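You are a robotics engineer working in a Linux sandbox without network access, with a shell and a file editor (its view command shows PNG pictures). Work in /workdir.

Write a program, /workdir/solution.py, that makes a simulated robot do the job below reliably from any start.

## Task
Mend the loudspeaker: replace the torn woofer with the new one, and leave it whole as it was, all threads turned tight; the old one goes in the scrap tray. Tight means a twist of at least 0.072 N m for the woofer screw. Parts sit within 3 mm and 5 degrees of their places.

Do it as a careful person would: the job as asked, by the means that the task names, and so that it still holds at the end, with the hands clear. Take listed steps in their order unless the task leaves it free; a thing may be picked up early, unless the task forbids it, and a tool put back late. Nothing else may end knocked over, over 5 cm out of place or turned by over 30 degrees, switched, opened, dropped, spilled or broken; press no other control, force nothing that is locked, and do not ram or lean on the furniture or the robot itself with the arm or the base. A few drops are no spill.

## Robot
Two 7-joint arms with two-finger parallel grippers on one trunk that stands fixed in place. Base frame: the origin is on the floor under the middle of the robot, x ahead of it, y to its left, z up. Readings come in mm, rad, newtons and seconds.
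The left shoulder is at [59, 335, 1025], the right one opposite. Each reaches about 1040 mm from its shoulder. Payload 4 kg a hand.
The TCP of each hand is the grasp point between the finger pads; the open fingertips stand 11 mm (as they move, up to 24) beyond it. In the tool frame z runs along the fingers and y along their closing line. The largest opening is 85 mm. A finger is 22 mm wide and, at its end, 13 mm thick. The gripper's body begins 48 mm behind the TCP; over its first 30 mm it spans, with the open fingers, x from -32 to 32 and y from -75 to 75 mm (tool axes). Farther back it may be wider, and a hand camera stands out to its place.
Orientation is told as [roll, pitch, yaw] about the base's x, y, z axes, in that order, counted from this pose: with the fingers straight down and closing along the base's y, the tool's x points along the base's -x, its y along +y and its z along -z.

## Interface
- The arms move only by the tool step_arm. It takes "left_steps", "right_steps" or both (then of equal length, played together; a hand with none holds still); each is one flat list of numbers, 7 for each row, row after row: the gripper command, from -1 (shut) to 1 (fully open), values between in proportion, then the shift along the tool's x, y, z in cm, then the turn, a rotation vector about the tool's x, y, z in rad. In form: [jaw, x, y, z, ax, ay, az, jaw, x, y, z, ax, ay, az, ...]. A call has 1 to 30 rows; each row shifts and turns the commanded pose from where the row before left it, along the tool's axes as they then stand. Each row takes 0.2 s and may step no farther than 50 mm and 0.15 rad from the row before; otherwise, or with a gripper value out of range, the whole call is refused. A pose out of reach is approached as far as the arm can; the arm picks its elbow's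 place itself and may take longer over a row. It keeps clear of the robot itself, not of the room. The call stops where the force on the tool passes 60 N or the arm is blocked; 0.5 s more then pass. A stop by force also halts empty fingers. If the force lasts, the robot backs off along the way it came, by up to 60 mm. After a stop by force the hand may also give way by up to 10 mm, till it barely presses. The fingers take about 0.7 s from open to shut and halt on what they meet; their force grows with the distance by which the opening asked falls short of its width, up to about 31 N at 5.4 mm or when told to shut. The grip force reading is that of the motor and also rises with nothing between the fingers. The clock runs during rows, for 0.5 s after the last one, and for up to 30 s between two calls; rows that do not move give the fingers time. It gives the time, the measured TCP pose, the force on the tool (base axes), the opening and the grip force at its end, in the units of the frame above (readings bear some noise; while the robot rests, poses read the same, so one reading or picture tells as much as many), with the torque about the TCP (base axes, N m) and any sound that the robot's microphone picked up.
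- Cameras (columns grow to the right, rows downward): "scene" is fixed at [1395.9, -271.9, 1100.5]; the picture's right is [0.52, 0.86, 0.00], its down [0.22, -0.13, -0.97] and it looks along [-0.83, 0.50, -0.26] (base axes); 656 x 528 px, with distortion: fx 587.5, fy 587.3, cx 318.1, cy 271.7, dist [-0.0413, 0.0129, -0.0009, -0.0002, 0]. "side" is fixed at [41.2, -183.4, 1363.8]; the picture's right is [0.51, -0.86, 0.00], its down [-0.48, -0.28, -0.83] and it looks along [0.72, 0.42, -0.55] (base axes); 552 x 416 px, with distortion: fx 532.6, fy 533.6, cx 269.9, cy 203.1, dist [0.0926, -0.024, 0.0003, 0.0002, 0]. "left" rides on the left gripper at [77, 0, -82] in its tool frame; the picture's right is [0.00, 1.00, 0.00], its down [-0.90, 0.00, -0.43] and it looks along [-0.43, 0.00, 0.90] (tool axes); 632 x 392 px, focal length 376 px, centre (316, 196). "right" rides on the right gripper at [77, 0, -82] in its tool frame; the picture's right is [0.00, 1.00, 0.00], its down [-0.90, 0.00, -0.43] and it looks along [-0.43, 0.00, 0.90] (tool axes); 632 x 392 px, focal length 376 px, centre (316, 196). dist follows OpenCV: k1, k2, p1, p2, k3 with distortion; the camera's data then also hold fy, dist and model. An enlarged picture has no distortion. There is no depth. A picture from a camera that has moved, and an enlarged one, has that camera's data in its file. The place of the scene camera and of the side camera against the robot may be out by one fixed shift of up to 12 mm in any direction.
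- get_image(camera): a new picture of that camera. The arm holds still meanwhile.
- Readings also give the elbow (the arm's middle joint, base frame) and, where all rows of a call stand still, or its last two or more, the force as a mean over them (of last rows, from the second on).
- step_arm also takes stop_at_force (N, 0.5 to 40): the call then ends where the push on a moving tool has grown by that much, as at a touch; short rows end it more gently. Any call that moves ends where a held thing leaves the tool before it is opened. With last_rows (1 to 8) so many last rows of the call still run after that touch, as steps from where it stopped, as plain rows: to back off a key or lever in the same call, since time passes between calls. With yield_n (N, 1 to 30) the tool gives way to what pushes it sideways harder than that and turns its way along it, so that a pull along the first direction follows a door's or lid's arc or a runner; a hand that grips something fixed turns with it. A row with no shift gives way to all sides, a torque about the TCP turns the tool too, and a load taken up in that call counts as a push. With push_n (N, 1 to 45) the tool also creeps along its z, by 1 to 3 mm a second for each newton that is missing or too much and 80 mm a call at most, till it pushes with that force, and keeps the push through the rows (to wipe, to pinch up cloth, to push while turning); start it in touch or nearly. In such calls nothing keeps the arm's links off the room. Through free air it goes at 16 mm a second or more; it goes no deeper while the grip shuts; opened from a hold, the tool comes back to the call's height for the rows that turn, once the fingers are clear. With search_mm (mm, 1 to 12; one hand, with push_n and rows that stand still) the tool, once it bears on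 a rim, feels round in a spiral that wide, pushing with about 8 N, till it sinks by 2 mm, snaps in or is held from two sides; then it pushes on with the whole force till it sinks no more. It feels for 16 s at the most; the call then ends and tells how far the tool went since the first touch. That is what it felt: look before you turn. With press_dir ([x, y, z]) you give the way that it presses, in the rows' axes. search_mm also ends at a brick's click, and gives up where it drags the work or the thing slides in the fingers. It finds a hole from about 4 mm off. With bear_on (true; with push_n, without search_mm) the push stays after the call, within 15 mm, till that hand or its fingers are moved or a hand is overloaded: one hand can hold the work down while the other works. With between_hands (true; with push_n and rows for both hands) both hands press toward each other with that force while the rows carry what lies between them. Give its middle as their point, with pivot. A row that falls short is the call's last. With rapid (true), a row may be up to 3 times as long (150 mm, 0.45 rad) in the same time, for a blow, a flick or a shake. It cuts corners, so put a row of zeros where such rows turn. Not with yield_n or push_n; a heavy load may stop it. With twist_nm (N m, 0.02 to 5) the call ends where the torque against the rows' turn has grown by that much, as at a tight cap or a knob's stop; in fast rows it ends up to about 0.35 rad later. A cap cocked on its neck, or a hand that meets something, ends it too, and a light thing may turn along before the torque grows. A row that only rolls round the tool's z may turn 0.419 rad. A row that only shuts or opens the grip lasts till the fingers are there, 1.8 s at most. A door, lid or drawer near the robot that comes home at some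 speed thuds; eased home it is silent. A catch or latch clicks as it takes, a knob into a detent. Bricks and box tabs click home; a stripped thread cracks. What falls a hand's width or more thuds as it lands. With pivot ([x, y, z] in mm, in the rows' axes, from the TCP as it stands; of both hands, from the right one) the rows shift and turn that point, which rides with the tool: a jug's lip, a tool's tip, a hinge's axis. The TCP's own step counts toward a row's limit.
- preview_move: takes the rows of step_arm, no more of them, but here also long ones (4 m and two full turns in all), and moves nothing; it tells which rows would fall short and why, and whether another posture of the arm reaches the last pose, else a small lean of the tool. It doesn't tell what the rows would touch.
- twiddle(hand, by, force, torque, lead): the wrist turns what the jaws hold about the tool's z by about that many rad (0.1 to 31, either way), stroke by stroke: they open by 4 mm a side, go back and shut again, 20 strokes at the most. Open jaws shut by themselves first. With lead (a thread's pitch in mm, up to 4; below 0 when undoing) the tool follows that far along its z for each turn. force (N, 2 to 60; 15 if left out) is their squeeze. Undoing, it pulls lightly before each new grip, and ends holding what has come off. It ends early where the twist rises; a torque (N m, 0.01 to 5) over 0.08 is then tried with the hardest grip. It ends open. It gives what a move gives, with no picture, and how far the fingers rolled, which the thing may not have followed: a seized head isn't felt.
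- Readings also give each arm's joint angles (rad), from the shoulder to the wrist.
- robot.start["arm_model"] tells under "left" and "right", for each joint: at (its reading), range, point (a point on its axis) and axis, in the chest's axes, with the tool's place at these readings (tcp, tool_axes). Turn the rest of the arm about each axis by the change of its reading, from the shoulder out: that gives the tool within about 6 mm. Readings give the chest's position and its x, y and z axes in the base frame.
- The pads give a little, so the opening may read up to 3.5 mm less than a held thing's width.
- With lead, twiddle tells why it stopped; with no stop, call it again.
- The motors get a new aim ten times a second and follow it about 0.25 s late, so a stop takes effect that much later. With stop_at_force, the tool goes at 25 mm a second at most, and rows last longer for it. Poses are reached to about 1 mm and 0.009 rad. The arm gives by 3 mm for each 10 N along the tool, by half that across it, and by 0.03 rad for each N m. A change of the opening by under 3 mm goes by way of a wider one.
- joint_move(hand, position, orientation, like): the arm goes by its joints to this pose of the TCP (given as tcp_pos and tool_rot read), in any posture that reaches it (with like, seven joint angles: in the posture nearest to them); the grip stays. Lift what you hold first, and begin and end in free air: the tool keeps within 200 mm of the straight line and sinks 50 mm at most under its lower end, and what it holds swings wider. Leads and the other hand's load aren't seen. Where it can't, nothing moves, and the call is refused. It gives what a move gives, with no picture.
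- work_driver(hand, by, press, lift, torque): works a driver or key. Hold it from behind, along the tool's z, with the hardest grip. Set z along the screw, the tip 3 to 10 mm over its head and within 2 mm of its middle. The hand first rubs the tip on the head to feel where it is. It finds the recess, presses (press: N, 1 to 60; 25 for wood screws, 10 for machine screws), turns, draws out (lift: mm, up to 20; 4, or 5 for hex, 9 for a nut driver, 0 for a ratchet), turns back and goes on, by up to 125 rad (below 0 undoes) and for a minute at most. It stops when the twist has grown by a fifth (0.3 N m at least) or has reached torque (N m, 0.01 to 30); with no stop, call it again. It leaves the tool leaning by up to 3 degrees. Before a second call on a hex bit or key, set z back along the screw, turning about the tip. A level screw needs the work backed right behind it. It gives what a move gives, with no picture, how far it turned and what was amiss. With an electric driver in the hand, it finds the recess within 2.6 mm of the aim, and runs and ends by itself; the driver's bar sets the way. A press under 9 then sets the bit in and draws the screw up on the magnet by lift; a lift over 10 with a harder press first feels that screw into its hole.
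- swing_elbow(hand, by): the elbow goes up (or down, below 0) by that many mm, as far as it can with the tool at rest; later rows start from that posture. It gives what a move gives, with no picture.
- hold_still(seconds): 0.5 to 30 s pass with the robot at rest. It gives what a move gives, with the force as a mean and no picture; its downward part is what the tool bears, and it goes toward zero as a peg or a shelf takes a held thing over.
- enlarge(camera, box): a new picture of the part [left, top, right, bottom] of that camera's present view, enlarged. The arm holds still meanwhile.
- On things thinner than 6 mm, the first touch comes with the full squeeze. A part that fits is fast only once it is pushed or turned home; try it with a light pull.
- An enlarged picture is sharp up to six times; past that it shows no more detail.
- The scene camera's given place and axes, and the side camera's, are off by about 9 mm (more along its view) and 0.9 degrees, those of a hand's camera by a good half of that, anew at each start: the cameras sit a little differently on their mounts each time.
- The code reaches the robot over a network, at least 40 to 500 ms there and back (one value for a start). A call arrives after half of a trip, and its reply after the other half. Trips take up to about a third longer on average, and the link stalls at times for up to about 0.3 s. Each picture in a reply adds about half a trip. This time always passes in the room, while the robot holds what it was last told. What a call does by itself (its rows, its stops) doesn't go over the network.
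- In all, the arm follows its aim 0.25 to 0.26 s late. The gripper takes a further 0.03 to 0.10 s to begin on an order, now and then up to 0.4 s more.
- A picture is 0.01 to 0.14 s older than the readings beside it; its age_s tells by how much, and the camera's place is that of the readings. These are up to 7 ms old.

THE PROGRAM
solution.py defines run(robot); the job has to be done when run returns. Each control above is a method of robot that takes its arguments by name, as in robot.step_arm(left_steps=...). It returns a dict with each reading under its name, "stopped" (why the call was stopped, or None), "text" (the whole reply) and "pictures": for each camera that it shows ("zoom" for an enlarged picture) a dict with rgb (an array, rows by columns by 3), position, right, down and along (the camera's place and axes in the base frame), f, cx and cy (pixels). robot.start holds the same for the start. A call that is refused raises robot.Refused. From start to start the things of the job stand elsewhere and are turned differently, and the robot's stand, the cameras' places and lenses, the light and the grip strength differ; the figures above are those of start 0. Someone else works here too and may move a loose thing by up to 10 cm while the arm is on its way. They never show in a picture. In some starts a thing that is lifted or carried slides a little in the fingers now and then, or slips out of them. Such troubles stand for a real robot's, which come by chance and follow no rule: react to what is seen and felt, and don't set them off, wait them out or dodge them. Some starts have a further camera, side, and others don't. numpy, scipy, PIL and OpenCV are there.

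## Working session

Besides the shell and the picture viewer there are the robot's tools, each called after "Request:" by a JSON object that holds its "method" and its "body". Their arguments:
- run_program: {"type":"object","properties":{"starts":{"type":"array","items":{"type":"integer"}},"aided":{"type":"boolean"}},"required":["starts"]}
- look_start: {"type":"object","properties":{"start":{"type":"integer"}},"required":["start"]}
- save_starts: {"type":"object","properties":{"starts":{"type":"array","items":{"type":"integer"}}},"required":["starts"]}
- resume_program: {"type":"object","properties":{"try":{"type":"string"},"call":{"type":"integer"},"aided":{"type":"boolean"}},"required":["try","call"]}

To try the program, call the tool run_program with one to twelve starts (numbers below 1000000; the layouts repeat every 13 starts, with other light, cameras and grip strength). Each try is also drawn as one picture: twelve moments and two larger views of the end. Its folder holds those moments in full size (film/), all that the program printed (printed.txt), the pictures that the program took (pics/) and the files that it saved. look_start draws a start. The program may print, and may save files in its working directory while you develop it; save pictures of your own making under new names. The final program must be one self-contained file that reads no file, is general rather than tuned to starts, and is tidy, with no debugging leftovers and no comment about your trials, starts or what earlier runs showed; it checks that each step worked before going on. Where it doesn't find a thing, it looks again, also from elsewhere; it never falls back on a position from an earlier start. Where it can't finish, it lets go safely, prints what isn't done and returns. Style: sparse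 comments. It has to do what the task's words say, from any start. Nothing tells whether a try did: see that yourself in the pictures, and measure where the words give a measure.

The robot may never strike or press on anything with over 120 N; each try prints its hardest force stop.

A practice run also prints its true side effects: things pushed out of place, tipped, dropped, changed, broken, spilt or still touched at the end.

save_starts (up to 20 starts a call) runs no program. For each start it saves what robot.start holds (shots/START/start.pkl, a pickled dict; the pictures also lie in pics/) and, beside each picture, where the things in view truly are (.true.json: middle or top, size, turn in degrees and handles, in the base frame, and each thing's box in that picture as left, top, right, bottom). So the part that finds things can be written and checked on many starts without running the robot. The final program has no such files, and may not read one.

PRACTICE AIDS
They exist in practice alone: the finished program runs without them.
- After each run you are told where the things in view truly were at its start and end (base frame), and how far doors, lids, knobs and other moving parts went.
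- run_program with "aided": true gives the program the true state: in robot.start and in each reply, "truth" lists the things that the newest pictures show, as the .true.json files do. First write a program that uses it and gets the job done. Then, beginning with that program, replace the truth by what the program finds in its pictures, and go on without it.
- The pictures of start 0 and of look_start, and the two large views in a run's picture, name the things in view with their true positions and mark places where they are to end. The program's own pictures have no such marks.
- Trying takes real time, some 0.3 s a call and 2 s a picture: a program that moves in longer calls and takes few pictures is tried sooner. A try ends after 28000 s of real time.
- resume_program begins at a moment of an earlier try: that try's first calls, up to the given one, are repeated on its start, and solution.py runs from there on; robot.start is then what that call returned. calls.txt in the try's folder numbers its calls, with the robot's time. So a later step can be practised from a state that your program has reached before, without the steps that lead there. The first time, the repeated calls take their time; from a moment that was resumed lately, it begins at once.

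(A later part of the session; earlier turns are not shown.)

```bash
cd /workdir; cat src/b_vis.py
```

```text
# An outline has one row for each edge point: its place, the direction across the edge, the direction
# along it, and the mix of red, green and blue that rises across it.
LIGHT = np.array([1.0, 1.0, 1.0]) / 3
WARM = np.array([1.0, 0.0, -1.0])
RED = np.array([1.0, -1.0, 0.0])


def line(a, b, across, rise, step, inset=0.0):
    length = np.linalg.norm(np.subtract(b, a))
    along, count = np.subtract(b, a) / length, max(2, round((length - 2 * inset) / step))
    spaced = inset + (np.arange(count) + 0.5) / count * (length - 2 * inset)
    return np.array([[*(a + s * along), *across / np.linalg.norm(across), *along, *rise] for s in spaced])


def polygon(corners, rise, step, inset=0.0, normal=UP):
    """Sides of a polygon that runs anticlockwise about normal; rise grows outward."""
    sides = zip(np.array(corners, float), np.roll(corners, -1, 0))
    return np.vstack([line(a, b, np.cross(b - a, normal), rise, step, inset) for a, b in sides])


def rectangle(width, depth, rise, step, inset=0.0, middle=(0, 0, 0)):
    corners = np.array([[1, 1, 0], [-1, 1, 0], [-1, -1, 0], [1, -1, 0]]) * [width / 2, depth / 2, 0]
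    return polygon(corners + middle, rise, step, inset)


def circle(radius, rise, count, middle=(0, 0, 0)):
    turns = np.arange(count) * 2 * np.pi / count
    return np.array([[*(middle + radius * heading(a)), *heading(a), *heading(a + np.pi / 2), *rise] for a in turns])


def plus(reach, half, rise, z=0.0):
    arm = np.array([[reach, -half, z], [reach, half, z], [half, half, z]])
    return polygon(np.vstack([arm @ rot(k * np.pi / 2 * UP).T for k in range(4)]), rise, 0.7, 0.6)


def lying_woofer():
    """The woofer on its side, with its plug toward +x, as it shows from above."""
    edges = [circle(29, WARM, 48, (0, 0, -51))[15:34]]
    edges[0][:, 3:6] = -UP
    for side in (Y, -Y):
        edges += [line(30 * side - 48 * UP, 30 * side - 32 * UP, side, WARM, 2),
                  line(49 * side - 42 * X - 2 * UP, 49 * side + 42 * X - 2 * UP, side, WARM, 7),
                  line(34 * side - 49 * X - 4 * UP, 46 * side - 49 * X - 4 * UP, -UP, WARM, 2),
                  line(16 * side + 49 * X, 44 * side + 49 * X, UP, WARM, 4)]
    edges = np.vstack(edges)
    edges[:, :9] = (edges[:, :9].reshape(-1, 3) @ rot(68 * DEG * Y).T).reshape(-1, 9)
    return edges


CROSS = plus(5, 1.12, -Y)
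PANEL = polygon([[21.1, -13, 126], [21.1, 13, 126], [21.1, 13, 190], [21.1, -13, 190]], X, 1, 1.5, X)
DRIVER = np.vstack([PANEL, plus(5, 1.12, -Y, DRIVER_LENGTH)])
BLOCK_HOLE = circle(5.5, LIGHT, 24)
SCREW_HEAD = circle(2.85, LIGHT, 32)
CONE = circle(34.15, WARM, 72)
WOOFER = np.vstack([CONE, rectangle(97.8, 97.8, X + WARM / 2, 3, 9)])
LYING_WOOFER = lying_woofer()
BOX = np.vstack([circle(33.3, LIGHT, 60, (0, 102, 1.5)), rectangle(150, 230, WARM, 6, 3, (0, 40, 0))])
CABINET = np.vstack([BOX, rectangle(100, 100, LIGHT, 5, 8, (0, 0, 0.5))])
OPEN_CABINET = np.vstack([BOX] + [circle(4, -WARM, 16, (x, y, -3)) for x, y in CORNERS])
TRAY = rectangle(170, 170, -RED, 6, 15)


class View:
    """A picture of the left hand's camera. mount: its shift and turn in its own axes, and a fixed shift."""

    def __init__(self, picture, mount):
        self.picture = picture
        axes = Rotation.from_matrix(np.array([picture[k] for k in ('right', 'down', 'along')]).T).as_matrix()
        told = picture['position'] + mount[6:]
        self.eye, self.axes = told + axes @ mount[:3], axes @ rot(mount[3:6])
        self.tool_axes = axes @ CAMERA_AXES.T
        self.tcp = told - self.tool_axes @ CAMERA_AT
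        self.f = picture['f']
        self.centre = np.array([picture['cx'], picture['cy']]) - 0.5
        self.rgb = cv2.GaussianBlur(np.float32(picture['rgb']), (0, 0), 0.8)

    def pixel(self, points):
        v = (points - self.eye) @ self.axes
        return self.centre + self.f * v[..., :2] / np.maximum(v[..., 2:], 1.0)

    def in_hand(self, origin, R):
        return self.tool_axes.T @ (origin - self.tcp), self.tool_axes.T @ R

    def in_room(self, origin, R):
        return self.tcp + self.tool_axes @ origin, self.tool_axes @ R

    def sample(self, pixels):
        pixels = np.float32(np.clip(pixels, -9, 9999))
        return cv2.remap(self.rgb, pixels[..., 0], pixels[..., 1], cv2.INTER_LINEAR, borderValue=(np.nan,) * 3)

    def from_above(self, middle, reach, grain):
        """The level plane through middle as a map: rows run along y, columns along x."""
        steps = np.arange(-round(reach / grain), round(reach / grain) + 1) * grain
        points = middle + steps[None, :, None] * X + steps[:, None, None] * Y
        return self.sample(self.pixel(points)), points

    def edges(self, points, along, across, rise, reach):
        """For each point, the strongest edge within reach (mm): its pixel, its normal and its contrast."""
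        at = self.pixel(points)
        tangent = self.pixel(points + 0.1 * along) - at
        normal = tangent[:, ::-1] * [1, -1] / np.linalg.norm(tangent, axis=1, keepdims=True)
        scale = np.sum((self.pixel(points + 0.1 * across) - at) * normal, 1) * 10
        normal *= np.sign(scale)[:, None]
        half = int(np.clip(2 * reach * np.median(abs(scale)), 4, 120)) + 3
        steps = np.arange(-half, half + 1) / 2
        rgb = self.sample(at[:, None] + steps[None, :, None] * normal[:, None])
        seen = ~np.isnan(rgb).any((1, 2))
        rgb = np.nan_to_num(rgb)
        profile = np.einsum('nmc,nc->nm', rgb, rise)
        slope = profile[:, 4:] - profile[:, :-4]
        rows, best = np.arange(len(at)), slope[:, 1:-1].argmax(1) + 1
        a, b, c = (slope[rows, best + k] for k in (-1, 0, 1))
        offset = steps[best + 2] + np.clip((a - c) / np.minimum(a - 2 * b + c, -1e-6), -1, 1) / 4
        contrast = b / (rgb[rows, best + 2].mean(1) + 15) * (seen & (b >= a) & (b >= c))
        return at + offset[:, None] * normal, normal, contrast, abs(scale)

    def fit(self, outline, pose, guess, reaches, stiffness=0.0):
        """Adjust the numbers that pose() takes till the outline lies on edges; also gives the share that does."""
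        guess = np.array(guess, float)
        numbers = guess
        for reach in reaches:
            origin, R = pose(numbers)
            found, normal, contrast, scale = self.edges(
                origin + outline[:, :3] @ R.T, outline[:, 6:9] @ R.T, outline[:, 3:6] @ R.T, outline[:, 9:], reach)
            weight = np.clip(contrast / 0.08 - 0.5, 0, 1)
            slack = max(0.4, reach * np.median(scale) / 4)

            def misses(numbers):
                origin, R = pose(numbers)
                return np.sum((self.pixel(origin + outline[:, :3] @ R.T) - found) * normal, 1)

            numbers = least_squares(lambda n: np.append(weight * misses(n), (stiffness + 1e-3) * (n - guess)),
                                    numbers, loss='cauchy', f_scale=slack, x_scale='jac', max_nfev=15).x
        return numbers, np.mean((weight > 0.5) * (abs(misses(numbers)) < np.maximum(0.8, 0.4 * scale)))

    def settle(self, outline, place, reaches=(3, 1.5, 1)):
        """Shift a level outline onto the edges, and turn it too unless it is round."""
        turns = float(np.ptp(np.linalg.norm(outline[:, :2], axis=1)) > 0.1)

        def pose(n):
            return place.origin + level(n, 0), rot((place.yaw + turns * n[2]) * UP)

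        numbers, support = self.fit(outline, pose, np.zeros(3), reaches)
        return Place(pose(numbers)[0], place.yaw + turns * numbers[2], support)

    def settle_free(self, outline, origin, R, reaches, stiffness):
        """As settle, for a thing that may also be tilted, higher or lower."""
        middle = outline[:, :3].mean(0)

        def pose(n):
            turned = R @ rot(n[3:] / 100)
            return origin + R @ (middle + n[:3]) - turned @ middle, turned

        numbers, support = self.fit(outline, pose, np.zeros(6), reaches, stiffness)
        return *pose(numbers), support

    def search(self, outline, middle, reach, yaws, grain):
        """The place within reach of middle, at its height, where the outline fits best."""
        size = int(np.abs(outline[:, :3]).max() * 1.5 / grain) + 2
        rgb, points = self.from_above(middle, reach + size * grain, grain)
        rgb = cv2.GaussianBlur(rgb, (0, 0), 1.0)
        rises, kind = np.unique(outline[:, 9:], axis=0, return_inverse=True)
        fields = []
        for rise in rises:
            slope = np.dstack(np.gradient(rgb @ rise)[::-1])
            slope /= np.linalg.norm(slope, axis=2, keepdims=True) + 0.04 * (rgb.mean(2, keepdims=True) + 15)
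            fields.append(np.float32(np.nan_to_num(slope)))
        best = []
        for yaw in yaws:
            R = rot(yaw * UP)
            rays = middle + outline[:, :3] @ R.T - self.eye
            flat = self.eye - middle + rays * (middle - self.eye)[2] / rays[:, 2:]
            cells = np.clip(np.int32(np.round(flat[:, :2] / grain)) + size, 0, 2 * size)
            score = 0
            for k, field in enumerate(fields):
                stencil, mine = np.zeros((2 * size + 1, 2 * size + 1, 2), np.float32), kind.ravel() == k
                np.add.at(stencil, (cells[mine, 1], cells[mine, 0]), (outline[mine, 3:6] @ R.T)[:, :2])
                score = score + cv2.matchTemplate(field, stencil, cv2.TM_CCORR)
            _, top, _, (column, row) = cv2.minMaxLoc(score)
            best.append((top, yaw, points[row + size, column + size]))
        _, yaw, origin = max(best, key=lambda b: b[0])
        return self.settle(outline, Place(origin, yaw), (2 * grain, grain, min(grain, 1.0)))
```

```bash
cd /workdir; cat src/c_arm.py
```

```text
class Arm:
    """One arm. sense is the way round that its wrist can turn the hand from pointing away from the shoulder."""

    def __init__(self, robot, side, sense):
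        self.robot, self.side, self.sense, self.shoulder = robot, side, sense, SHOULDER * [1, sense, 1]
        self.reading, self.jaw, self.holding = robot.start, 1.0, None
        self.aim = self.pose()

    def read(self, name):
        return np.array(self.reading[self.side + '_' + name], float)

    def pose(self):
        return self.read('tcp_pos'), Rotation.from_euler('xyz', self.read('tool_rot')).as_matrix() @ FLIP

    def at(self, point):
        position, R = self.pose()
        return position + R @ point

    def yaw_and_swing(self, position, R):
        axis = np.cross(-UP, R[:, 2])
        size = np.linalg.norm(axis)
        swing = axis / max(size, 1e-9) * np.arctan2(size, -R[2, 2])
        middle = radial(position, self.shoulder) + self.sense * 2.6
        return middle + wrap(bearing(rot(-swing) @ R @ FLIP @ X) - middle), swing

    def spare_reach(self, position, R):
        return REACH - np.linalg.norm(position + R @ WRIST - self.shoulder)

    def reachable(self, position, R, point):
        """That pose, leaned outward about point by a few degrees if the arm is too short for it."""
        swing, fixed = np.cross(heading(radial(position, self.shoulder)), UP), position + R @ point
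        for lean in np.arange(0, 4.1, 0.5) * DEG:
            Q = rot(lean * swing) @ R
            if self.spare_reach(fixed - Q @ point, Q) > 0:
                break
        return fixed - Q @ point, Q

    def rows(self, way, step, turn):
        (position, R), rows = self.aim, []
        for goal, Q in way:
            Q = R if Q is None else Q
            (yaw, swing), (new_yaw, new_swing) = self.yaw_and_swing(position, R), self.yaw_and_swing(goal, Q)
            angle = abs(new_yaw - yaw) + np.linalg.norm(new_swing - swing)
            count = int(np.ceil(max(1, np.linalg.norm(goal - position) / step, angle / turn)))
            for t in np.arange(1, count + 1) / count:
                N = rot(swing + t * (new_swing - swing)) @ rot((yaw + t * (new_yaw - yaw)) * UP) @ FLIP
                rows.append([self.jaw, *(R.T @ (goal - position) / count / 10), *rotvec(R.T @ N)])
                R = N
            position = np.array(goal, float)
        self.aim = position, R
        return rows

    def play(self, way=(), step=40, turn=0.14, rest=1, **options):
        """Run through the poses of way; tells why the arm stopped early, if it did."""
        rows = self.rows(way, step, turn) + [[self.jaw, 0, 0, 0, 0, 0, 0]] * rest
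        for first in range(0, len(rows), 30):
            steps = [float(v) for row in rows[first:first + 30] for v in row]
            self.reading = self.robot.step_arm(**{self.side + '_steps': steps}, **options)
            stopped = self.reading['stopped'] or ('out of reach' if 'out of reach' in self.reading['text'] else None)
            if self.holding and (self.read('width') < 3 or 'left the tool' in (stopped or '')):
                lost, self.holding, self.aim = self.holding, None, self.pose()
                raise Slipped(f'the {lost} slipped out of the hand')
            if stopped:
                self.aim = self.pose()
                return stopped
        return None

    def go(self, *way, step=40, trust=0.3, slack=15):
        goal = way[-1][0], next((R for _, R in way[::-1] if R is not None), self.aim[1])
        stopped = self.play(way, step)
        if stopped == 'out of reach':
            stopped = self.play([goal], step)
        position, R = self.pose()
        miss, tilt = position - goal[0], rotvec(R @ goal[1].T)
        if stopped and (stopped != 'out of reach' or np.linalg.norm(miss) > slack):
            raise Trouble(f'the {self.side} arm did not get there: {stopped}')
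        if stopped or np.linalg.norm(miss) > 2.5 or np.linalg.norm(tilt) > 0.015:
            trust = 1.0
        self.aim = goal[0] + trust * miss, rot(trust * tilt) @ goal[1]

    def put(self, point, target, R, within=0.5, tries=4):
        for _ in range(tries):
            self.go(self.reachable(target - R @ point, R, point), step=15, trust=0.5)
            miss = self.at(point) - target
            if np.hypot(*miss[:2]) < within and abs(miss[2]) < 2 * within:
                return

    def feel(self, shift, force, step):
        """Shift till something is touched; tells whether it was."""
        return bool(self.play([(self.aim[0] + shift, None)], step, stop_at_force=force))

    def rise(self, by, step=15):
        self.go((self.aim[0] + by * UP, None), step=step)

    def above(self, point, z):
        """The waypoint straight up that brings point to the height z, unless it is higher already."""
        position, R = self.aim
        return self.reachable(position + max(0.0, z - (position + R @ point)[2]) * UP, R, point)

    def turned(self, point, angle, turn):
        """The waypoints, turn apart, that turn the hand about the vertical through point."""
        position, R = self.aim
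        count = int(np.ceil(abs(angle) / turn))
        turns = [rot(angle * k / count * UP) @ R for k in range(1, count + 1)]
        return [(position + R @ point - Q @ point, Q) for Q in turns]

    def set_jaw(self, width):
        self.jaw = width / 42.5 - 1

    def grip(self, width, rest=4):
        self.set_jaw(width)
        self.play(rest=rest)
        return self.read('width')

    def release(self, width, rise, step=15):
        self.holding = None
        self.grip(width)
        self.rise(rise, step)

    def press(self, force, way=(), **options):
        stopped = self.play(way, push_n=force, press_dir=[float(v) for v in self.pose()[1].T @ -UP], **options)
        self.aim = self.pose()[0], self.aim[1]
        return stopped

    def twist(self, point, angle, turn, force, torque):
        """Press down and turn about the vertical through point; tells whether that torque came up."""
        return 'torque' in (self.press(force, self.turned(point, angle, turn), rest=0, twist_nm=torque) or '')
```

```bash
cd /workdir; sed -n 1,360p src/d_job.py
```

```text
class Job:
    LOOKOUTS = [(0, 0), (0, -150), (-110, -40), (130, -20), (0, 130), (130, -170), (-110, -190)]
    CALIBRATION = [(15, 0, 0, 280, 316, 90), (15, 15, 0, 175, 316, 120), (15, -20, 0, 200, 500, 70),
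                   (60, 0, 20, 280, 110, 90), (100, 15, 0, 190, 130, 100), (100, -20, 0, 280, 316, 230),
                   (150, 0, -20, 270, 530, 110), (190, 10, 0, 165, 316, 60), (190, -20, 0, 260, 200, 170)]
    HEAD_IN_HAND = np.array([4.5, 0.0, 17.5])
    HAND_REST = np.array([430.0, 200.0, 1150.0]), attitude(0.3)
    HELPER_REST = np.array([350.0, -430.0, 1150.0]), attitude(-1.0)

    def __init__(self, robot):
        self.robot = robot
        self.hand, self.helper = Arm(robot, 'left', 1), Arm(robot, 'right', -1)
        self.mount, self.table = np.zeros(9), 740.0
        self.cabinet = self.dock = self.tip = self.driver_axes = self.scrap = None
        self.green_side, self.parked = 1, []
        self.leftmost = self.hand.aim[0][1] + 70

    # Looking

    def picture(self):
        return View(self.robot.get_image(camera='left')['pictures']['left'], self.mount)

    def enlarged(self, point, reach):
        position, R = self.hand.pose()
        v = (CAMERA_AXES.T @ (R.T @ (point - position) - CAMERA_AT) - self.mount[:3]) @ rot(self.mount[3:6])
        half = np.clip(reach * 376 / v[2], 33, 196)
        column, row = np.clip([316, 196] + 376 * v[:2] / v[2], half, [632 - half, 392 - half])
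        box = [int(column - half), int(row - half), int(column + half), int(row + half)]
        return View(self.robot.enlarge(camera='left', box=box)['pictures']['zoom'], self.mount)

    @staticmethod
    def viewpoint(point, R, distance, column=316, row=120):
        """The hand's pose from which point shows at that pixel."""
        ray = CAMERA_AXES @ [(column - 316) / 376, (row - 196) / 376, 1]
        return point - R @ (CAMERA_AT + distance * ray / np.linalg.norm(ray)), R

    def travel(self, pose, point=FINGERTIPS, clear=255, slack=15):
        """Go to a pose with point at least that high above the table on the way."""
        hand, z, (position, R) = self.hand, self.table + clear, pose
        over = position + max(0.0, z - (position + R @ point)[2]) * UP
        hand.go(hand.above(point, z), hand.reachable(over, R, point), hand.reachable(position, R, point), slack=slack)

    def overhead(self, point, lean=15, turn=0.0):
        """An attitude with the camera on the far side, from where it looks nearly straight down."""
        toward = radial(point) + turn
        return attitude(toward + np.pi, lean * DEG, toward)

    def scan(self, name, near, height, find):
        """Look from one place after another round near, till find gives the thing's place."""
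        for dx, dy in self.LOOKOUTS:
            middle = np.array([near[0] + dx, min(near[1] + dy, self.leftmost), self.table + height])
            far = apart(middle, SHOULDER)
            if far > 730 and height < CABINET_HEIGHT:
                pose = self.viewpoint(middle, self.overhead(middle, 28), 350)
            else:
                R = attitude(radial(middle) + 0.5, max(-15, (far - 520) / 10) * DEG)
                pose = self.viewpoint(middle, R, 480 - 0.75 * height, row=150)
            self.travel(pose, slack=200)
            place = find(self.picture(), middle)
            if place:
                return place
        raise Trouble(f'{name} is nowhere to be seen')

    def scan_for(self, name, near, height, outline, yaws, grain, enough):
        def find(view, middle):
            place = view.search(outline, middle, 330 - 0.6 * height, yaws, grain)
            return place if place.support > enough else None

        return self.scan(name, near, height, find)

    def spot(self, view, outline, place, enough, yaws, grain=2.0):
        """The place in view of a thing last seen at place, which may have been moved since; else None."""
        found = view.settle(outline, place, (4, 1.5, 1))
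        if found.support < enough:
            found = view.search(outline, place.origin, 130, yaws, grain)
        return found if found.support >= enough else None

    def find_cabinet(self, outline=CABINET, overhead=False):
        yaws = np.arange(0, 360, 6) * DEG
        for attempt in range(4):
            if self.cabinet is None or attempt > 1 and not self.hand.holding:
                self.cabinet = self.scan_for('the loudspeaker', (620, 70), CABINET_HEIGHT, outline, yaws, 3, 0.4)
            middle = self.cabinet.at(0, 40)
            if self.hand.holding == 'driver':
                R = self.upright(radial(middle) + 0.4 + 0.1 * attempt)
                position, R = self.viewpoint(middle, R, 340, 505, 100)
                position[2] = max(position[2], middle[2] + 45 - (R @ self.tip)[2])
                self.travel((position, R), self.tip, CABINET_HEIGHT + 45, slack=60)
            else:
                R = self.overhead(middle) if overhead else attitude(radial(middle) + 0.5, 14 * DEG)
                self.travel(self.viewpoint(middle, R, 250 + 40 * attempt), clear=CABINET_HEIGHT + 70, slack=60)
            view = self.picture()
            found = self.spot(view, outline, self.cabinet, 0.4, yaws)
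            if found:
                moved, self.cabinet = apart(found.origin, self.cabinet.origin), found
                if moved < 25:
                    return view
        raise Trouble('the loudspeaker cannot be made out')

    def cabinet_stayed(self, view):
        """Follow the cabinet's small shifts in a view that shows only a part of it."""
        old, new = self.cabinet, view.settle(BOX, self.cabinet, (4, 1.5, 1))
        if new.support < 0.07 or apart(new.origin, old.origin) > 3:
            return False
        share = min(0.5, new.support)
        self.cabinet = Place(old.origin + share * (new.origin - old.origin), old.yaw + share * (new.yaw - old.yaw))
        return True

    def find_driver(self):
        """The driver stands in its block and shows a white cross on its red top."""
        def find(view, middle):
            rgb, points = view.from_above(middle, 260, 1.0)
            red = np.nan_to_num(rgb[..., 0] - 1.7 * rgb[..., 1] - 10) > 0
            ring = np.float32([[9 < np.hypot(x, y) < 13 for x in range(-13, 14)] for y in range(-13, 14)])
            pale = np.nan_to_num(rgb[..., 1])
            score = cv2.blur(pale, (5, 5)) - cv2.filter2D(pale, -1, ring / ring.sum())
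            score *= cv2.filter2D(np.float32(red), -1, ring / ring.sum()) > 0.9
            if score.max() < 30:
                return None
            best = points.reshape(-1, 3)[score.argmax()]
            place = self.enlarged(best, 35).search(CROSS, best, 8, np.arange(0, 90, 15) * DEG, 0.5)
            return place if place.support > 0.7 else None

        place = self.scan('the electric driver', (370, 190), BLOCK_HEIGHT - HOLE_DEPTH + DRIVER_LENGTH, find)
        self.dock = Place(level(place.origin, self.table + BLOCK_HEIGHT), wrap(place.yaw, np.pi / 2))
        return place.origin

    def calibrate(self):
        """Find the camera's true seat and the table's height from several views of the cross on the driver."""
        for _ in range(3):
            self.mount = np.zeros(9)
            cross, sights, offsets = self.find_driver(), [], []
            for yaw, tilt, roll, distance, column, row in self.CALIBRATION:
                R = rot((radial(cross) + 0.35 + yaw * DEG) * UP) @ rot(-tilt * DEG * Y) @ rot(roll * DEG * X) @ FLIP
                self.hand.go(self.viewpoint(cross, R, distance, column, row), slack=60)
                view = self.enlarged(cross, 35)
                offsets.append(self.hand.pose()[0] - view.tcp)
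                place = view.search(CROSS, cross, 25, np.arange(0, 90, 15) * DEG, 0.5)
                if place.support > 0.7:
                    sights.append((view, (view.pixel(place.origin) - view.centre) / view.f))

            def misses(n):
                seen = [((n[6:] - v.eye) @ v.axes - n[:3]) @ rot(n[3:6]) for v, _ in sights]
                errors = [p[:2] - slope * p[2] for p, (_, slope) in zip(seen, sights)]
                return np.concatenate(errors + [n[:3] / 40, n[3:6] / 0.08])

            result = least_squares(misses, [0, 0, 0, 0, 0, 0, *cross], x_scale='jac')
            if len(sights) >= 8 and abs(result.fun[:-6]).max() < 0.7:
                self.mount = np.append(result.x[:6], np.median(offsets, 0))
                cross = result.x[6:] + self.mount[6:]
                self.table = cross[2] - DRIVER_LENGTH + HOLE_DEPTH - BLOCK_HEIGHT
                self.dock = Place(level(cross, self.table + BLOCK_HEIGHT), self.dock.yaw)
                return
        raise Trouble("the hand's camera could not be calibrated")

    # Moving

    def get_ready(self):
        """Both arms go to rest with their elbows up, the right one first."""
        for arm, (position, R) in (self.helper, self.HELPER_REST), (self.hand, self.HAND_REST):
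            arm.go(arm.above(np.zeros(3), 1130))
            like = [-arm.sense * radial(position, arm.shoulder), 0.3, 0, 1.3, 0, 1.5, 2.4]
            arm.reading = self.robot.joint_move(hand=arm.side, position=position.tolist(), like=like,
                                                orientation=rotvec(R @ FLIP).tolist())
            arm.aim = arm.pose()

    def room(self, position, R):
        """How far the hand in that pose keeps from the things on the table and from the arm's limits."""
        balls = position + HAND_BALLS[:, :3] @ R.T
        boxes = [(self.cabinet, (0, 40, 0), (75, 115)), (self.dock, (42, 0, 0), (95, 35)),
                 (self.dock, (0, 0, 156), (22, 26)), (self.dock, (84, 0, 126), (15, 15))]
        roll = self.hand.yaw_and_swing(position, R)[0] - radial(position)
        gaps = [self.hand.spare_reach(position, R), 100 * (roll - 0.2)]
        for place, top, half in boxes:
            offsets = (balls - place.origin) @ place.R - top
            outside = np.maximum(0, np.c_[abs(offsets[:, :2]) - half, offsets[:, 2]])
            gaps += list(np.linalg.norm(outside, axis=1) - HAND_BALLS[:, 3])
        return min(gaps)

    def roomiest(self, attitudes, *targets):
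        """The first attitude that leaves room with the fingertips at those targets, else the one that leaves most."""
        return max(attitudes, key=lambda R: min(12, *(self.room(target - R @ FINGERTIPS, R) for target in targets)))

    def feed(self, point, goal, R, start, slack, offsets, force, within):
        """Lower a held thing's point to goal, trying a little aside wherever it stops short."""
        hand, height = self.hand, start
        for offset in offsets:
            hand.put(point, goal + offset + height * UP, R, within)
            hand.feel(-(height + 1) * UP, force, 1.2)
            short = hand.at(point)[2] - goal[2]
            if short < slack:
                return True
            height = short + 2
            hand.rise(2.5)
        return False

    # The driver

    def upright(self, yaw):
        """The hand's attitude at that yaw that holds the driver straight up."""
        return rot((yaw + np.pi) * UP) @ self.driver_axes.T

    def measure_driver(self, view):
        tip, R = view.in_room(self.tip, self.driver_axes)
        grip = tip + DRIVER_GRIP * R[:, 2]
        guesses = [(slide, tilt) for slide in (0, -8, 8, -16, 16, -24, -32) for tilt in (0, -7, 7, -14, 14, -22, 22)]
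        for slide, tilt in sorted(guesses, key=lambda guess: np.hypot(*guess)):
            Q = R @ rot(tilt * DEG * Y)
            tip, Q, support = view.settle_free(PANEL, grip + (slide - DRIVER_GRIP) * Q[:, 2], Q, (4, 1.5, 0.7), 0.02)
            if support > 0.85:
                self.tip, self.driver_axes = view.in_hand(tip, Q)
                return
        self.hand.play()
        raise Trouble('the driver is not in the hand as it should be')

    def take_driver(self):
        """Grip the driver and raise it, its shaft still in the block."""
        hand = self.hand
        for attempt in range(4):
            if attempt > 1:
                self.find_driver()
            R = attitude(self.dock.yaw + np.pi, 24 * DEG)
            tip = self.dock.at(z=-HOLE_DEPTH)
            hand.set_jaw(70)
            self.travel((tip + (DRIVER_LENGTH + 27) * UP, R))
            tip, axes, support = self.picture().settle_free(DRIVER, tip, self.dock.R, (6, 2, 0.7), 0.02)
            if support < 0.7:
                continue
            grip = tip + DRIVER_GRIP * axes[:, 2]
            self.dock = Place(level(tip + HOLE_DEPTH * axes[:, 2], self.dock.origin[2]), bearing(axes[:, 0]))
            R = attitude(self.dock.yaw + np.pi, 24 * DEG)
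            hand.go((grip + 46 * UP, R))
            if hand.feel(-44 * UP, 5, 5):
                continue
            hand.put(np.zeros(3), grip, R, 0.7, 3)
            if not 38 < hand.grip(0, 5) < 47:
                hand.grip(70)
                continue
            hand.holding = 'driver'
            position, R = hand.pose()
            self.tip, self.driver_axes = R.T @ (tip - position), R.T @ axes
            hand.rise(HOLE_DEPTH - 25, 12)
            return
        raise Trouble('the driver could not be taken')

    def turn_in_dock(self, yaw):
        self.measure_driver(self.picture())
        now = wrap(bearing(self.hand.aim[1] @ -self.driver_axes[:, 0]) - np.pi / 2) + np.pi / 2
        turns = [self.upright(angle) for angle in np.linspace(now, yaw, 2 + int(abs(yaw - now) / 0.12))]
        self.hand.go(*[(self.dock.at(z=-25) - R @ self.tip, R) for R in turns])

    def draw_driver(self):
        hand = self.hand
        hand.go(hand.above(self.tip, self.dock.origin[2] + 30), step=12)
        hand.go((self.dock.at(30, -90, 30) - hand.aim[1] @ self.tip, None), step=25)

    def dock_driver(self):
        """Bring the driver's shaft into its hole."""
        hand = self.hand
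        for attempt in range(3):
            R = self.upright(self.dock.yaw + np.pi)
            position, R = self.viewpoint(self.dock.origin, R, 310 + 30 * attempt, 150, 50)
            position[2] = max(position[2], self.dock.origin[2] + 40 - (R @ self.tip)[2])
            self.travel((position, R), self.tip, CABINET_HEIGHT + 35)
            self.measure_driver(self.picture())
            hole = self.enlarged(self.dock.origin, 40).search(BLOCK_HOLE, self.dock.origin, 10 + 20 * attempt, [0], 0.5)
            if hole.support < 0.6:
                continue
            self.dock = Place(hole.origin, self.dock.yaw)
            R = self.upright(self.dock.yaw + np.pi)
            hand.go((hole.at(z=35) - R @ self.tip, R))
            self.measure_driver(self.picture())
            hand.put(self.tip, hole.at(z=3), self.upright(self.dock.yaw + np.pi), 0.6)
            if hand.feel(-28 * UP, 3, 2):
                hand.press(7, rest=2, search_mm=3)
            if hand.at(self.tip)[2] < hole.origin[2] - 20:
                hand.go(hand.above(self.tip, hole.origin[2] - 25), step=12)
                return
        raise Trouble('the driver could not be put back')

    def leave_driver(self):
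        hand = self.hand
        self.turn_in_dock(self.dock.yaw + np.pi)
        hand.feel((28 - HOLE_DEPTH) * UP, 4, 4)
        hand.feel(-8 * UP, 3, 1.5)
        hand.release(68, 70)

    def green_shows(self):
        view = self.picture()
        self.measure_driver(view)
        tip, R = view.in_room(self.tip, self.driver_axes)
        for side in (1, -1):
            spots = np.array([[[0, side * y, BAR_HEIGHT + z] for y in range(24, 33)] for z in range(-6, 7, 2)])
            red, green, blue = np.nan_to_num(view.sample(view.pixel(tip + spots @ R.T))).transpose(2, 0, 1)
            if np.mean(green > 1.3 * np.maximum(red, blue) + 5) > 0.2:
                self.green_side = side
                return True
        return False

    def set_way(self, inward):
        """The driver turns screws in while the green end of its bar is pushed in; the right hand pushes the bar."""
        hand, helper, push, R = self.hand, self.helper, heading(105 * DEG), attitude(-75 * DEG, 80 * DEG, 105 * DEG)
        for attempt in range(4):
            if self.green_shows() != inward:
                return
            side = self.green_side * (1 if inward or attempt % 2 else -1)
            self.turn_in_dock((15 if side > 0 else 195) * DEG)
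            self.measure_driver(self.picture())
            bar = hand.at(self.tip + (BAR_HEIGHT - 5) * self.driver_axes[:, 2])
            outside = bar - 110 * push - R @ FINGERTIPS
            helper.set_jaw(0)
            helper.go((outside + 90 * UP, R), (outside, R))
            helper.put(FINGERTIPS, bar - 42 * push, R, 1.0, 2)
            helper.feel((17 + attempt) * push, 5, 1.5)
            helper.go((outside, R), (outside + 90 * UP, R), self.HELPER_REST)
        raise Trouble("the driver's bar could not be set")

    def seat_bit(self, corner, lowest, highest):
        """Set the bit into the screw whose head stands between those heights."""
        hand = self.hand
        for attempt in range(3):
            if np.linalg.norm(self.tip) > DRIVER_GRIP + 15:
                self.dock_driver()
                self.leave_driver()
                self.take_driver()
                self.draw_driver()
            if attempt:
                self.measure_driver(self.find_cabinet())
            head = self.cabinet.at(*corner, highest)
            yaw = radial(head) + 0.5
            R = self.upright(yaw)
            self.travel((head + 14 * UP - R @ self.tip, R), self.tip, CABINET_HEIGHT + 35)
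            for offset in around(1.0, 3):
                view = self.picture()
                self.measure_driver(view)
                if not self.cabinet_stayed(view):
                    break
                hand.put(self.tip, self.cabinet.at(*corner, highest + 4) + offset, self.upright(yaw), 0.8, 3)
                hand.press(3, rest=7)
                if self.bit_sits(corner, lowest, highest):
                    return
                hand.go(hand.above(self.tip, head[2] + 14), step=10)
        raise Trouble('the bit did not go into a screw')

    def bit_sits(self, corner, lowest, highest, within=2.6):
        tip = self.cabinet.local(self.hand.at(self.tip))
        return apart(tip, corner) < within and lowest - 4.8 < tip[2] < highest - 1.2

    def draw_bit(self, unwind=0.0):
        hand = self.hand
        position, R = hand.aim[0], rot(unwind * UP) @ hand.aim[1]
        hand.go((position, R), (position, R), hand.reachable(position + 30 * UP, R, self.tip), step=7.5)

    def undo(self, corner):
        hand = self.hand
        for attempt in range(3):
            self.seat_bit(corner, TIGHT_HEAD, LOOSE_HEAD if attempt else TIGHT_HEAD)
            for rows in (20, 6, 6, 6):
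                before = hand.at(self.tip)[2]
                hand.press(13, rest=rows)
```

```bash
cd /workdir; sed -n 361,710p src/d_job.py
```

```text
                if hand.at(self.tip)[2] - before < 0.4:
                    break
            undone = self.bit_sits(corner, LOOSE_HEAD, LOOSE_HEAD + 2)
            self.draw_bit()
            if undone:
                return
        raise Trouble('a screw did not come undone')

    def tighten(self, corner):
        """Run the screw down till the twist rises, then prove the twist once more: by hand, else by the motor."""
        hand = self.hand
        for attempt in range(4):
            self.seat_bit(corner, TIGHT_HEAD if attempt else LOOSE_HEAD, LOOSE_HEAD)
            if self.bit_sits(corner, LOOSE_HEAD, LOOSE_HEAD):
                hand.press(12, rest=8)
            hand.twist(self.tip, -0.147, 0.005, 10, PROOF_TWIST)
            tight = self.bit_sits(corner, TIGHT_HEAD, TIGHT_HEAD, 4.5) and (
                hand.twist(self.tip, -0.29, 0.03, 4, PROOF_TWIST) or hand.twist(self.tip, -0.058, 0.004, 10, PROOF_TWIST))
            self.draw_bit(0.05)
            if tight:
                return
        raise Trouble('a screw did not come tight')

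    # The screws

    def screw_attitude(self, head):
        """Beside the tweeter on the near side, the camera is swung away from the tool block."""
        x, y, _ = self.cabinet.local(head)
        return attitude(radial(head) + (1.2 if x < 0 and y > 60 else 0.5), 17 * DEG)

    def see_head(self, head, reach=6):
        """The top of an upright screw, if one shows within reach of that place."""
        view = self.enlarged(head, 14 + reach)
        rgb, points = view.from_above(head, reach + 4, 0.15)
        grey = cv2.GaussianBlur(np.nan_to_num(rgb.mean(2)), (0, 0), 1.5)
        radius = 0.15 * np.hypot(*np.mgrid[-24:25, -24:25])
        rim = cv2.erode(grey, np.uint8(abs(radius - 3.25) < 0.15))
        recess = cv2.filter2D(grey, -1, (radius < 2.3) / np.sum(radius < 2.3))
        score = (rim - recess) / (rim + recess + 20) * (np.linalg.norm(points - head, axis=2) < reach)
        found = view.settle(SCREW_HEAD, Place(points.reshape(-1, 3)[score.argmax()], 0), (0.3, 0.2))
        return found.origin if score.max() + 0.3 * found.support > 0.24 else None

    def pick_screw(self, spot):
        """Take the upright screw whose top is near that spot of the cabinet; gives its tip in the hand's axes."""
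        hand = self.hand
        for attempt in range(6):
            hand.set_jaw(24)
            self.find_cabinet()
            head = self.cabinet.at(*spot)
            R = self.screw_attitude(head)
            self.travel((head + 14 * UP - R @ self.HEAD_IN_HAND, R), clear=CABINET_HEIGHT + 45)
            head = self.see_head(head, min(6 + 3 * attempt, 15))
            if head is None:
                continue
            hand.put(self.HEAD_IN_HAND, head + 10 * UP, R, 1.5, 2)
            if hand.feel(-8 * UP, 3, 3):
                continue
            hand.put(self.HEAD_IN_HAND, head, R, 0.7)
            if 7.5 < hand.grip(0) < 10.5:
                hand.holding = 'screw'
                position, R = hand.pose()
                tip = R.T @ (head - SCREW_LENGTH * UP - position) * [1, 0, 1]
                caught = hand.feel(12 * UP, 6, 3)
                if caught:
                    hand.play(hand.turned(tip, 0.9, 0.08))
                    caught = hand.feel(12 * UP, 6, 3)
                if not caught:
                    hand.go(hand.above(tip, self.cabinet.origin[2] + 22), step=15)
                    return tip
            self.release_screw()
        raise Trouble('a screw could not be picked up')

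    def carry_screw(self, tip, spot):
        """Bring the screw's tip over that spot of the cabinet; gives the spot's place."""
        goal = self.cabinet.at(*spot)
        R = self.screw_attitude(goal)
        self.travel((level(goal, self.cabinet.origin[2] + 10) - R @ tip, R), tip, CABINET_HEIGHT + 22)
        if self.see_head(self.hand.at(tip) + SCREW_LENGTH * UP) is None:
            raise Trouble('the screw is not in the hand as it should be')
        return goal

    def release_screw(self):
        self.hand.release(24, 14, 7)

    def park_screw(self, corner):
        """Stand the undone screw on the cabinet, beside the tweeter; gives the spot of its top."""
        hand = self.hand
        tip = self.pick_screw((*corner, LOOSE_HEAD))
        spot = self.carry_screw(tip, PARKING[corner])
        hand.put(tip, spot + 3 * UP, self.screw_attitude(spot), 1.5, 2)
        if not hand.feel(-7 * UP, 1.5, 0.7):
            raise Trouble('a screw could not be set down')
        self.release_screw()
        head = self.see_head(spot + SCREW_LENGTH * UP)
        if head is None:
            raise Slipped('the screw did not stay upright')
        return self.cabinet.local(head)

    def insert_screw(self, spot, corner):
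        for _ in range(3):
            tip = self.pick_screw(spot)
            goal = self.carry_screw(tip, (*corner, LOOSE_HEAD - SCREW_LENGTH))
            if not self.feed(tip, goal, self.screw_attitude(goal), 9, 1.5, around(0.8, 13), 1.5, 0.4):
                raise Trouble('a screw did not go into its hole')
            self.release_screw()
            head = self.see_head(goal + SCREW_LENGTH * UP)
            if head is not None and apart(head, goal) < 1.8:
                return
            spot = (*corner, LOOSE_HEAD + 3)
        raise Trouble('a screw does not sit in its hole')

    # The woofers

    def find_woofer(self, near):
        """Find a stray woofer on the table or on the loudspeaker, and tip it upright if it lies on its side."""
        def wanted(place):
            if self.scrap is None:
                return self.cabinet.local(place.origin)[0] > -110
            return apart(place.origin, self.scrap) > 110

        def find(view, middle):
            def places(outline, heights, yaws):
                spots = [level(middle + offset, self.table + z) for offset in around(85, 13) for z in heights]
                return filter(wanted, (view.search(outline, spot, 62, yaws, 2.5) for spot in spots))

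            heights = WOOFER_HEIGHT, CABINET_HEIGHT + FLANGE, CABINET_HEIGHT + WOOFER_HEIGHT
            return (best_of(places(CONE, heights, [0]), 0.5)
                    or best_of(places(LYING_WOOFER, [LYING_HEIGHT], np.arange(0, 360, 10) * DEG), 0.45))

        for _ in range(4):
            place = self.scan('the woofer', near, WOOFER_HEIGHT, find)
            if place.origin[2] > self.table + LYING_HEIGHT + 1:
                return place
            self.tip_upright(place)
            near = place.at(-65)
        raise Trouble('the woofer could not be set upright')

    def tip_upright(self, lying):
        """Push the upper edge of the flange back over the magnet; the plug passes between the fingers."""
        hand, start, end = self.hand, lying.at(8, 0, 27), lying.at(-52, 0, 27)
        R = self.roomiest([attitude(lying.yaw + turn * DEG, lean * DEG, lying.yaw + toward * DEG)
                           for lean in (0, 15) for toward in range(0, 360, 90) for turn in (0, 180)], start, end)
        hand.set_jaw(34)
        self.travel((start + 40 * UP - R @ FINGERTIPS, R))
        if not hand.feel(-40 * UP, 3, 4):
            hand.feel(end - start, 8, 4)
        hand.rise(40)

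    def lift_woofer(self, outline, place, attitude_for):
        """Take a woofer by its plug; gives its middle and axes in the hand's axes."""
        hand, yaws = self.hand, np.arange(0, 90, 6) * DEG
        for attempt in range(6):
            R = self.roomiest([rot(turn * DEG * UP) @ attitude_for(place) for turn in (0, 90, -90)], place.origin)
            hand.set_jaw(34)
            self.travel((place.at(z=36 + 60 * (attempt % 2)) - R @ FINGERTIPS, R))
            view = self.picture()
            found = best_of([self.spot(view, outline, Place(place.at(z=z), place.yaw), 0.45, yaws) for z in (0, 3.5)])
            if not found:
                if attempt:
                    place = self.find_woofer(place.origin)
                continue
            moved, place = apart(found.origin, place.origin), found
            if moved > 6:
                continue
            hand.go((place.at(z=24) - R @ FINGERTIPS, R), step=15)
            if hand.feel(-20 * UP, 4, 4):
                continue
            hand.put(FINGERTIPS, place.at(z=2), R, 0.6, 3)
            if not 16 < hand.grip(0) < 23:
                hand.grip(34)
                continue
            hand.holding = 'woofer'
            position, R = hand.pose()
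            held = R.T @ (place.origin - position), R.T @ place.R
            if hand.feel(12 * UP, 14, 3):
                raise Trouble('the woofer does not come free')
            hand.rise(50, 10)
            return held
        raise Trouble('the woofer could not be taken')

    def measure_woofer(self, view, held):
        origin, R, support = view.settle_free(WOOFER, *view.in_room(*held), (5, 1.5, 0.7), 0.05)
        if support < 0.4:
            raise Slipped('the woofer is not in the hand as it should be')
        return view.in_hand(origin, R)

    def carry(self, point, target, R):
        z = self.table + CABINET_HEIGHT + SCREW_LENGTH + WOOFER_HEIGHT + 18
        self.hand.go(self.hand.above(point, z), (level(target, z) - R @ point, R), step=25)

    def set_down(self):
        """Lower whatever is held till it touches, and let go of it."""
        hand = self.hand
        if hand.holding:
            hand.feel((self.table - hand.at(FINGERTIPS)[2]) * UP, 3, 3)
        hand.release(min(85, hand.read('width') + 15), 20)

    def lay_in_tray(self, held, tray):
        hand = self.hand
        for _ in range(3):
            goal = level(tray.origin - 18 * heading(radial(tray.origin)), self.table + TRAY_FLOOR + WOOFER_HEIGHT)
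            R = self.overhead(goal, 28)
            self.carry(held[0], goal, R)
            hand.go((goal + 70 * UP - R @ held[0], R), step=25)
            found = self.spot(self.picture(), TRAY, tray, 0.25, np.arange(0, 90, 6) * DEG, 3)
            if found and apart(found.origin, tray.origin) < 15:
                hand.feel(-62 * UP, 4, 5)
                hand.feel(-14 * UP, 3, 2)
                hand.release(34, 45)
                return
            tray = found or tray
        raise Trouble('the scrap tray cannot be made out')

    def scrap_old_woofer(self):
        hand, yaws = self.hand, np.arange(0, 90, 6) * DEG
        tray = self.scan_for('the scrap tray', self.cabinet.origin + [190, -20, 0], TRAY_HEIGHT, TRAY, yaws, 3, 0.45)
        self.find_cabinet(overhead=True)
        old = Place(self.cabinet.at(z=FLANGE), self.cabinet.yaw)
        for _ in range(3):
            with suppress(Slipped):
                self.lay_in_tray(self.lift_woofer(CONE, old, lambda place: self.overhead(place.origin, 28)), tray)
            near = hand.at(FINGERTIPS)
            hand.set_jaw(85)
            self.travel(self.viewpoint(tray.origin, self.overhead(tray.origin, 28), 350), slack=200)
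            view = self.picture()
            tray = self.spot(view, TRAY, tray, 0.25, yaws, 3) or tray
            red, _, blue = view.from_above(tray.origin, 62, 2)[0].T
            if np.mean(red < 1.45 * blue) > 0.1:
                self.scrap = tray.origin
                return
            self.find_cabinet(BOX, overhead=True)
            old = self.find_woofer(near)
        raise Trouble('the torn woofer could not be brought to the tray')

    def seat_woofer(self, held):
        hand, nominal = self.hand, self.overhead(self.cabinet.origin)

        def square(held):
            yaw = bearing(nominal @ held[1][:, 0])
            return rot((yaw + wrap(self.cabinet.yaw - yaw, np.pi / 2)) * UP) @ held[1].T

        for _ in range(4):
            self.carry(held[0], self.cabinet.origin, square(held))
            view = self.picture()
            held = self.measure_woofer(view, held)
            found = self.spot(view, BOX, self.cabinet, 0.25, self.cabinet.yaw + np.arange(-30, 31, 5) * DEG)
            if not found or apart(found.origin, self.cabinet.origin) > 2:
                self.cabinet = found or self.cabinet
                continue
            goal, R = self.cabinet.at(z=FLANGE), square(held)
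            hand.put(held[0], goal + (WOOFER_HEIGHT + 5) * UP, R, 1.0, 2)
            if hand.feel((6 - WOOFER_HEIGHT) * UP, 3, 4):
                continue
            if self.feed(held[0], goal, R, 5, 1.2, around(0.8, 5), 3, 0.4):
                hand.release(34, 45)
                return
        raise Trouble('the new woofer did not go into its seat')

    def fit_new_woofer(self):
        yaws = np.arange(0, 90, 6) * DEG
        self.find_cabinet(OPEN_CABINET, overhead=True)
        new = self.scan_for('the new woofer', self.cabinet.origin - [220, 50, 0], WOOFER_HEIGHT, WOOFER, yaws, 2, 0.7)

        def attitude_for(place):
            return self.overhead(self.cabinet.origin, turn=wrap(place.yaw - self.cabinet.yaw, np.pi / 2))

        for _ in range(3):
            with suppress(Slipped):
                self.seat_woofer(self.lift_woofer(WOOFER, new, attitude_for))
                cone = self.find_cabinet(overhead=True).settle(CONE, Place(self.cabinet.at(z=FLANGE), 0))
                if cone.support > 0.6 and apart(cone.origin, self.cabinet.origin) < 2:
                    return
            near = self.hand.at(FINGERTIPS)
            self.set_down()
            self.find_cabinet(BOX, overhead=True)
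            new = self.find_woofer(near)
        raise Trouble('the new woofer does not sit in its place')

    # The whole job

    def find_bearings(self):
        self.get_ready()
        self.calibrate()

    def drive_screws(self, inward, drive):
        """Work the four screws crosswise, and leave the driver as it was."""
        corners, was_inward = list(CORNERS), None
        for _ in range(3):
            with suppress(Slipped):
                self.find_cabinet()
                self.take_driver()
                was_inward = not self.green_shows() if was_inward is None else was_inward
                if corners:
                    self.set_way(inward)
                    self.draw_driver()
                    while corners:
                        drive(corners[0])
                        corners.pop(0)
                    self.dock_driver()
                self.set_way(was_inward)
                self.leave_driver()
                return
        raise Trouble('the driver keeps slipping out of the hand')

    def undo_screws(self):
        self.drive_screws(False, self.undo)

    def take_out_screws(self):
        self.parked = [self.park_screw(corner) for corner in PARKING]

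    def put_in_screws(self):
        for corner in reversed(PARKING):
            self.insert_screw(self.parked.pop(), corner)

    def tighten_screws(self):
        self.drive_screws(True, self.tighten)

    def let_go(self):
        """Put down whatever is held and take both hands clear."""
        hand, helper = self.hand, self.helper
        with suppress(Trouble, self.robot.Refused):
            helper.go(helper.above(np.zeros(3), 1000), self.HELPER_REST)
        with suppress(Trouble, self.robot.Refused):
            if hand.holding == 'driver':
                self.dock_driver()
                self.leave_driver()
        with suppress(Trouble, self.robot.Refused):
            self.set_down()
        with suppress(Trouble, self.robot.Refused):
            hand.go(hand.above(FINGERTIPS, self.table + 270), slack=200)


def run(robot):
    job = Job(robot)
    steps = [job.find_bearings, job.undo_screws, job.take_out_screws, job.scrap_old_woofer, job.fit_new_woofer,
             job.put_in_screws, job.tighten_screws]
    try:
        while steps:
            steps[0]()
            steps.pop(0)
        print('done: the new woofer is in, its screws are tight and the torn one is in the scrap tray')
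    except (Trouble, robot.Refused) as trouble:
        print(f'stopped: {trouble}. Not done:', ', '.join(step.__name__.replace('_', ' ') for step in steps))
    job.let_go()
```

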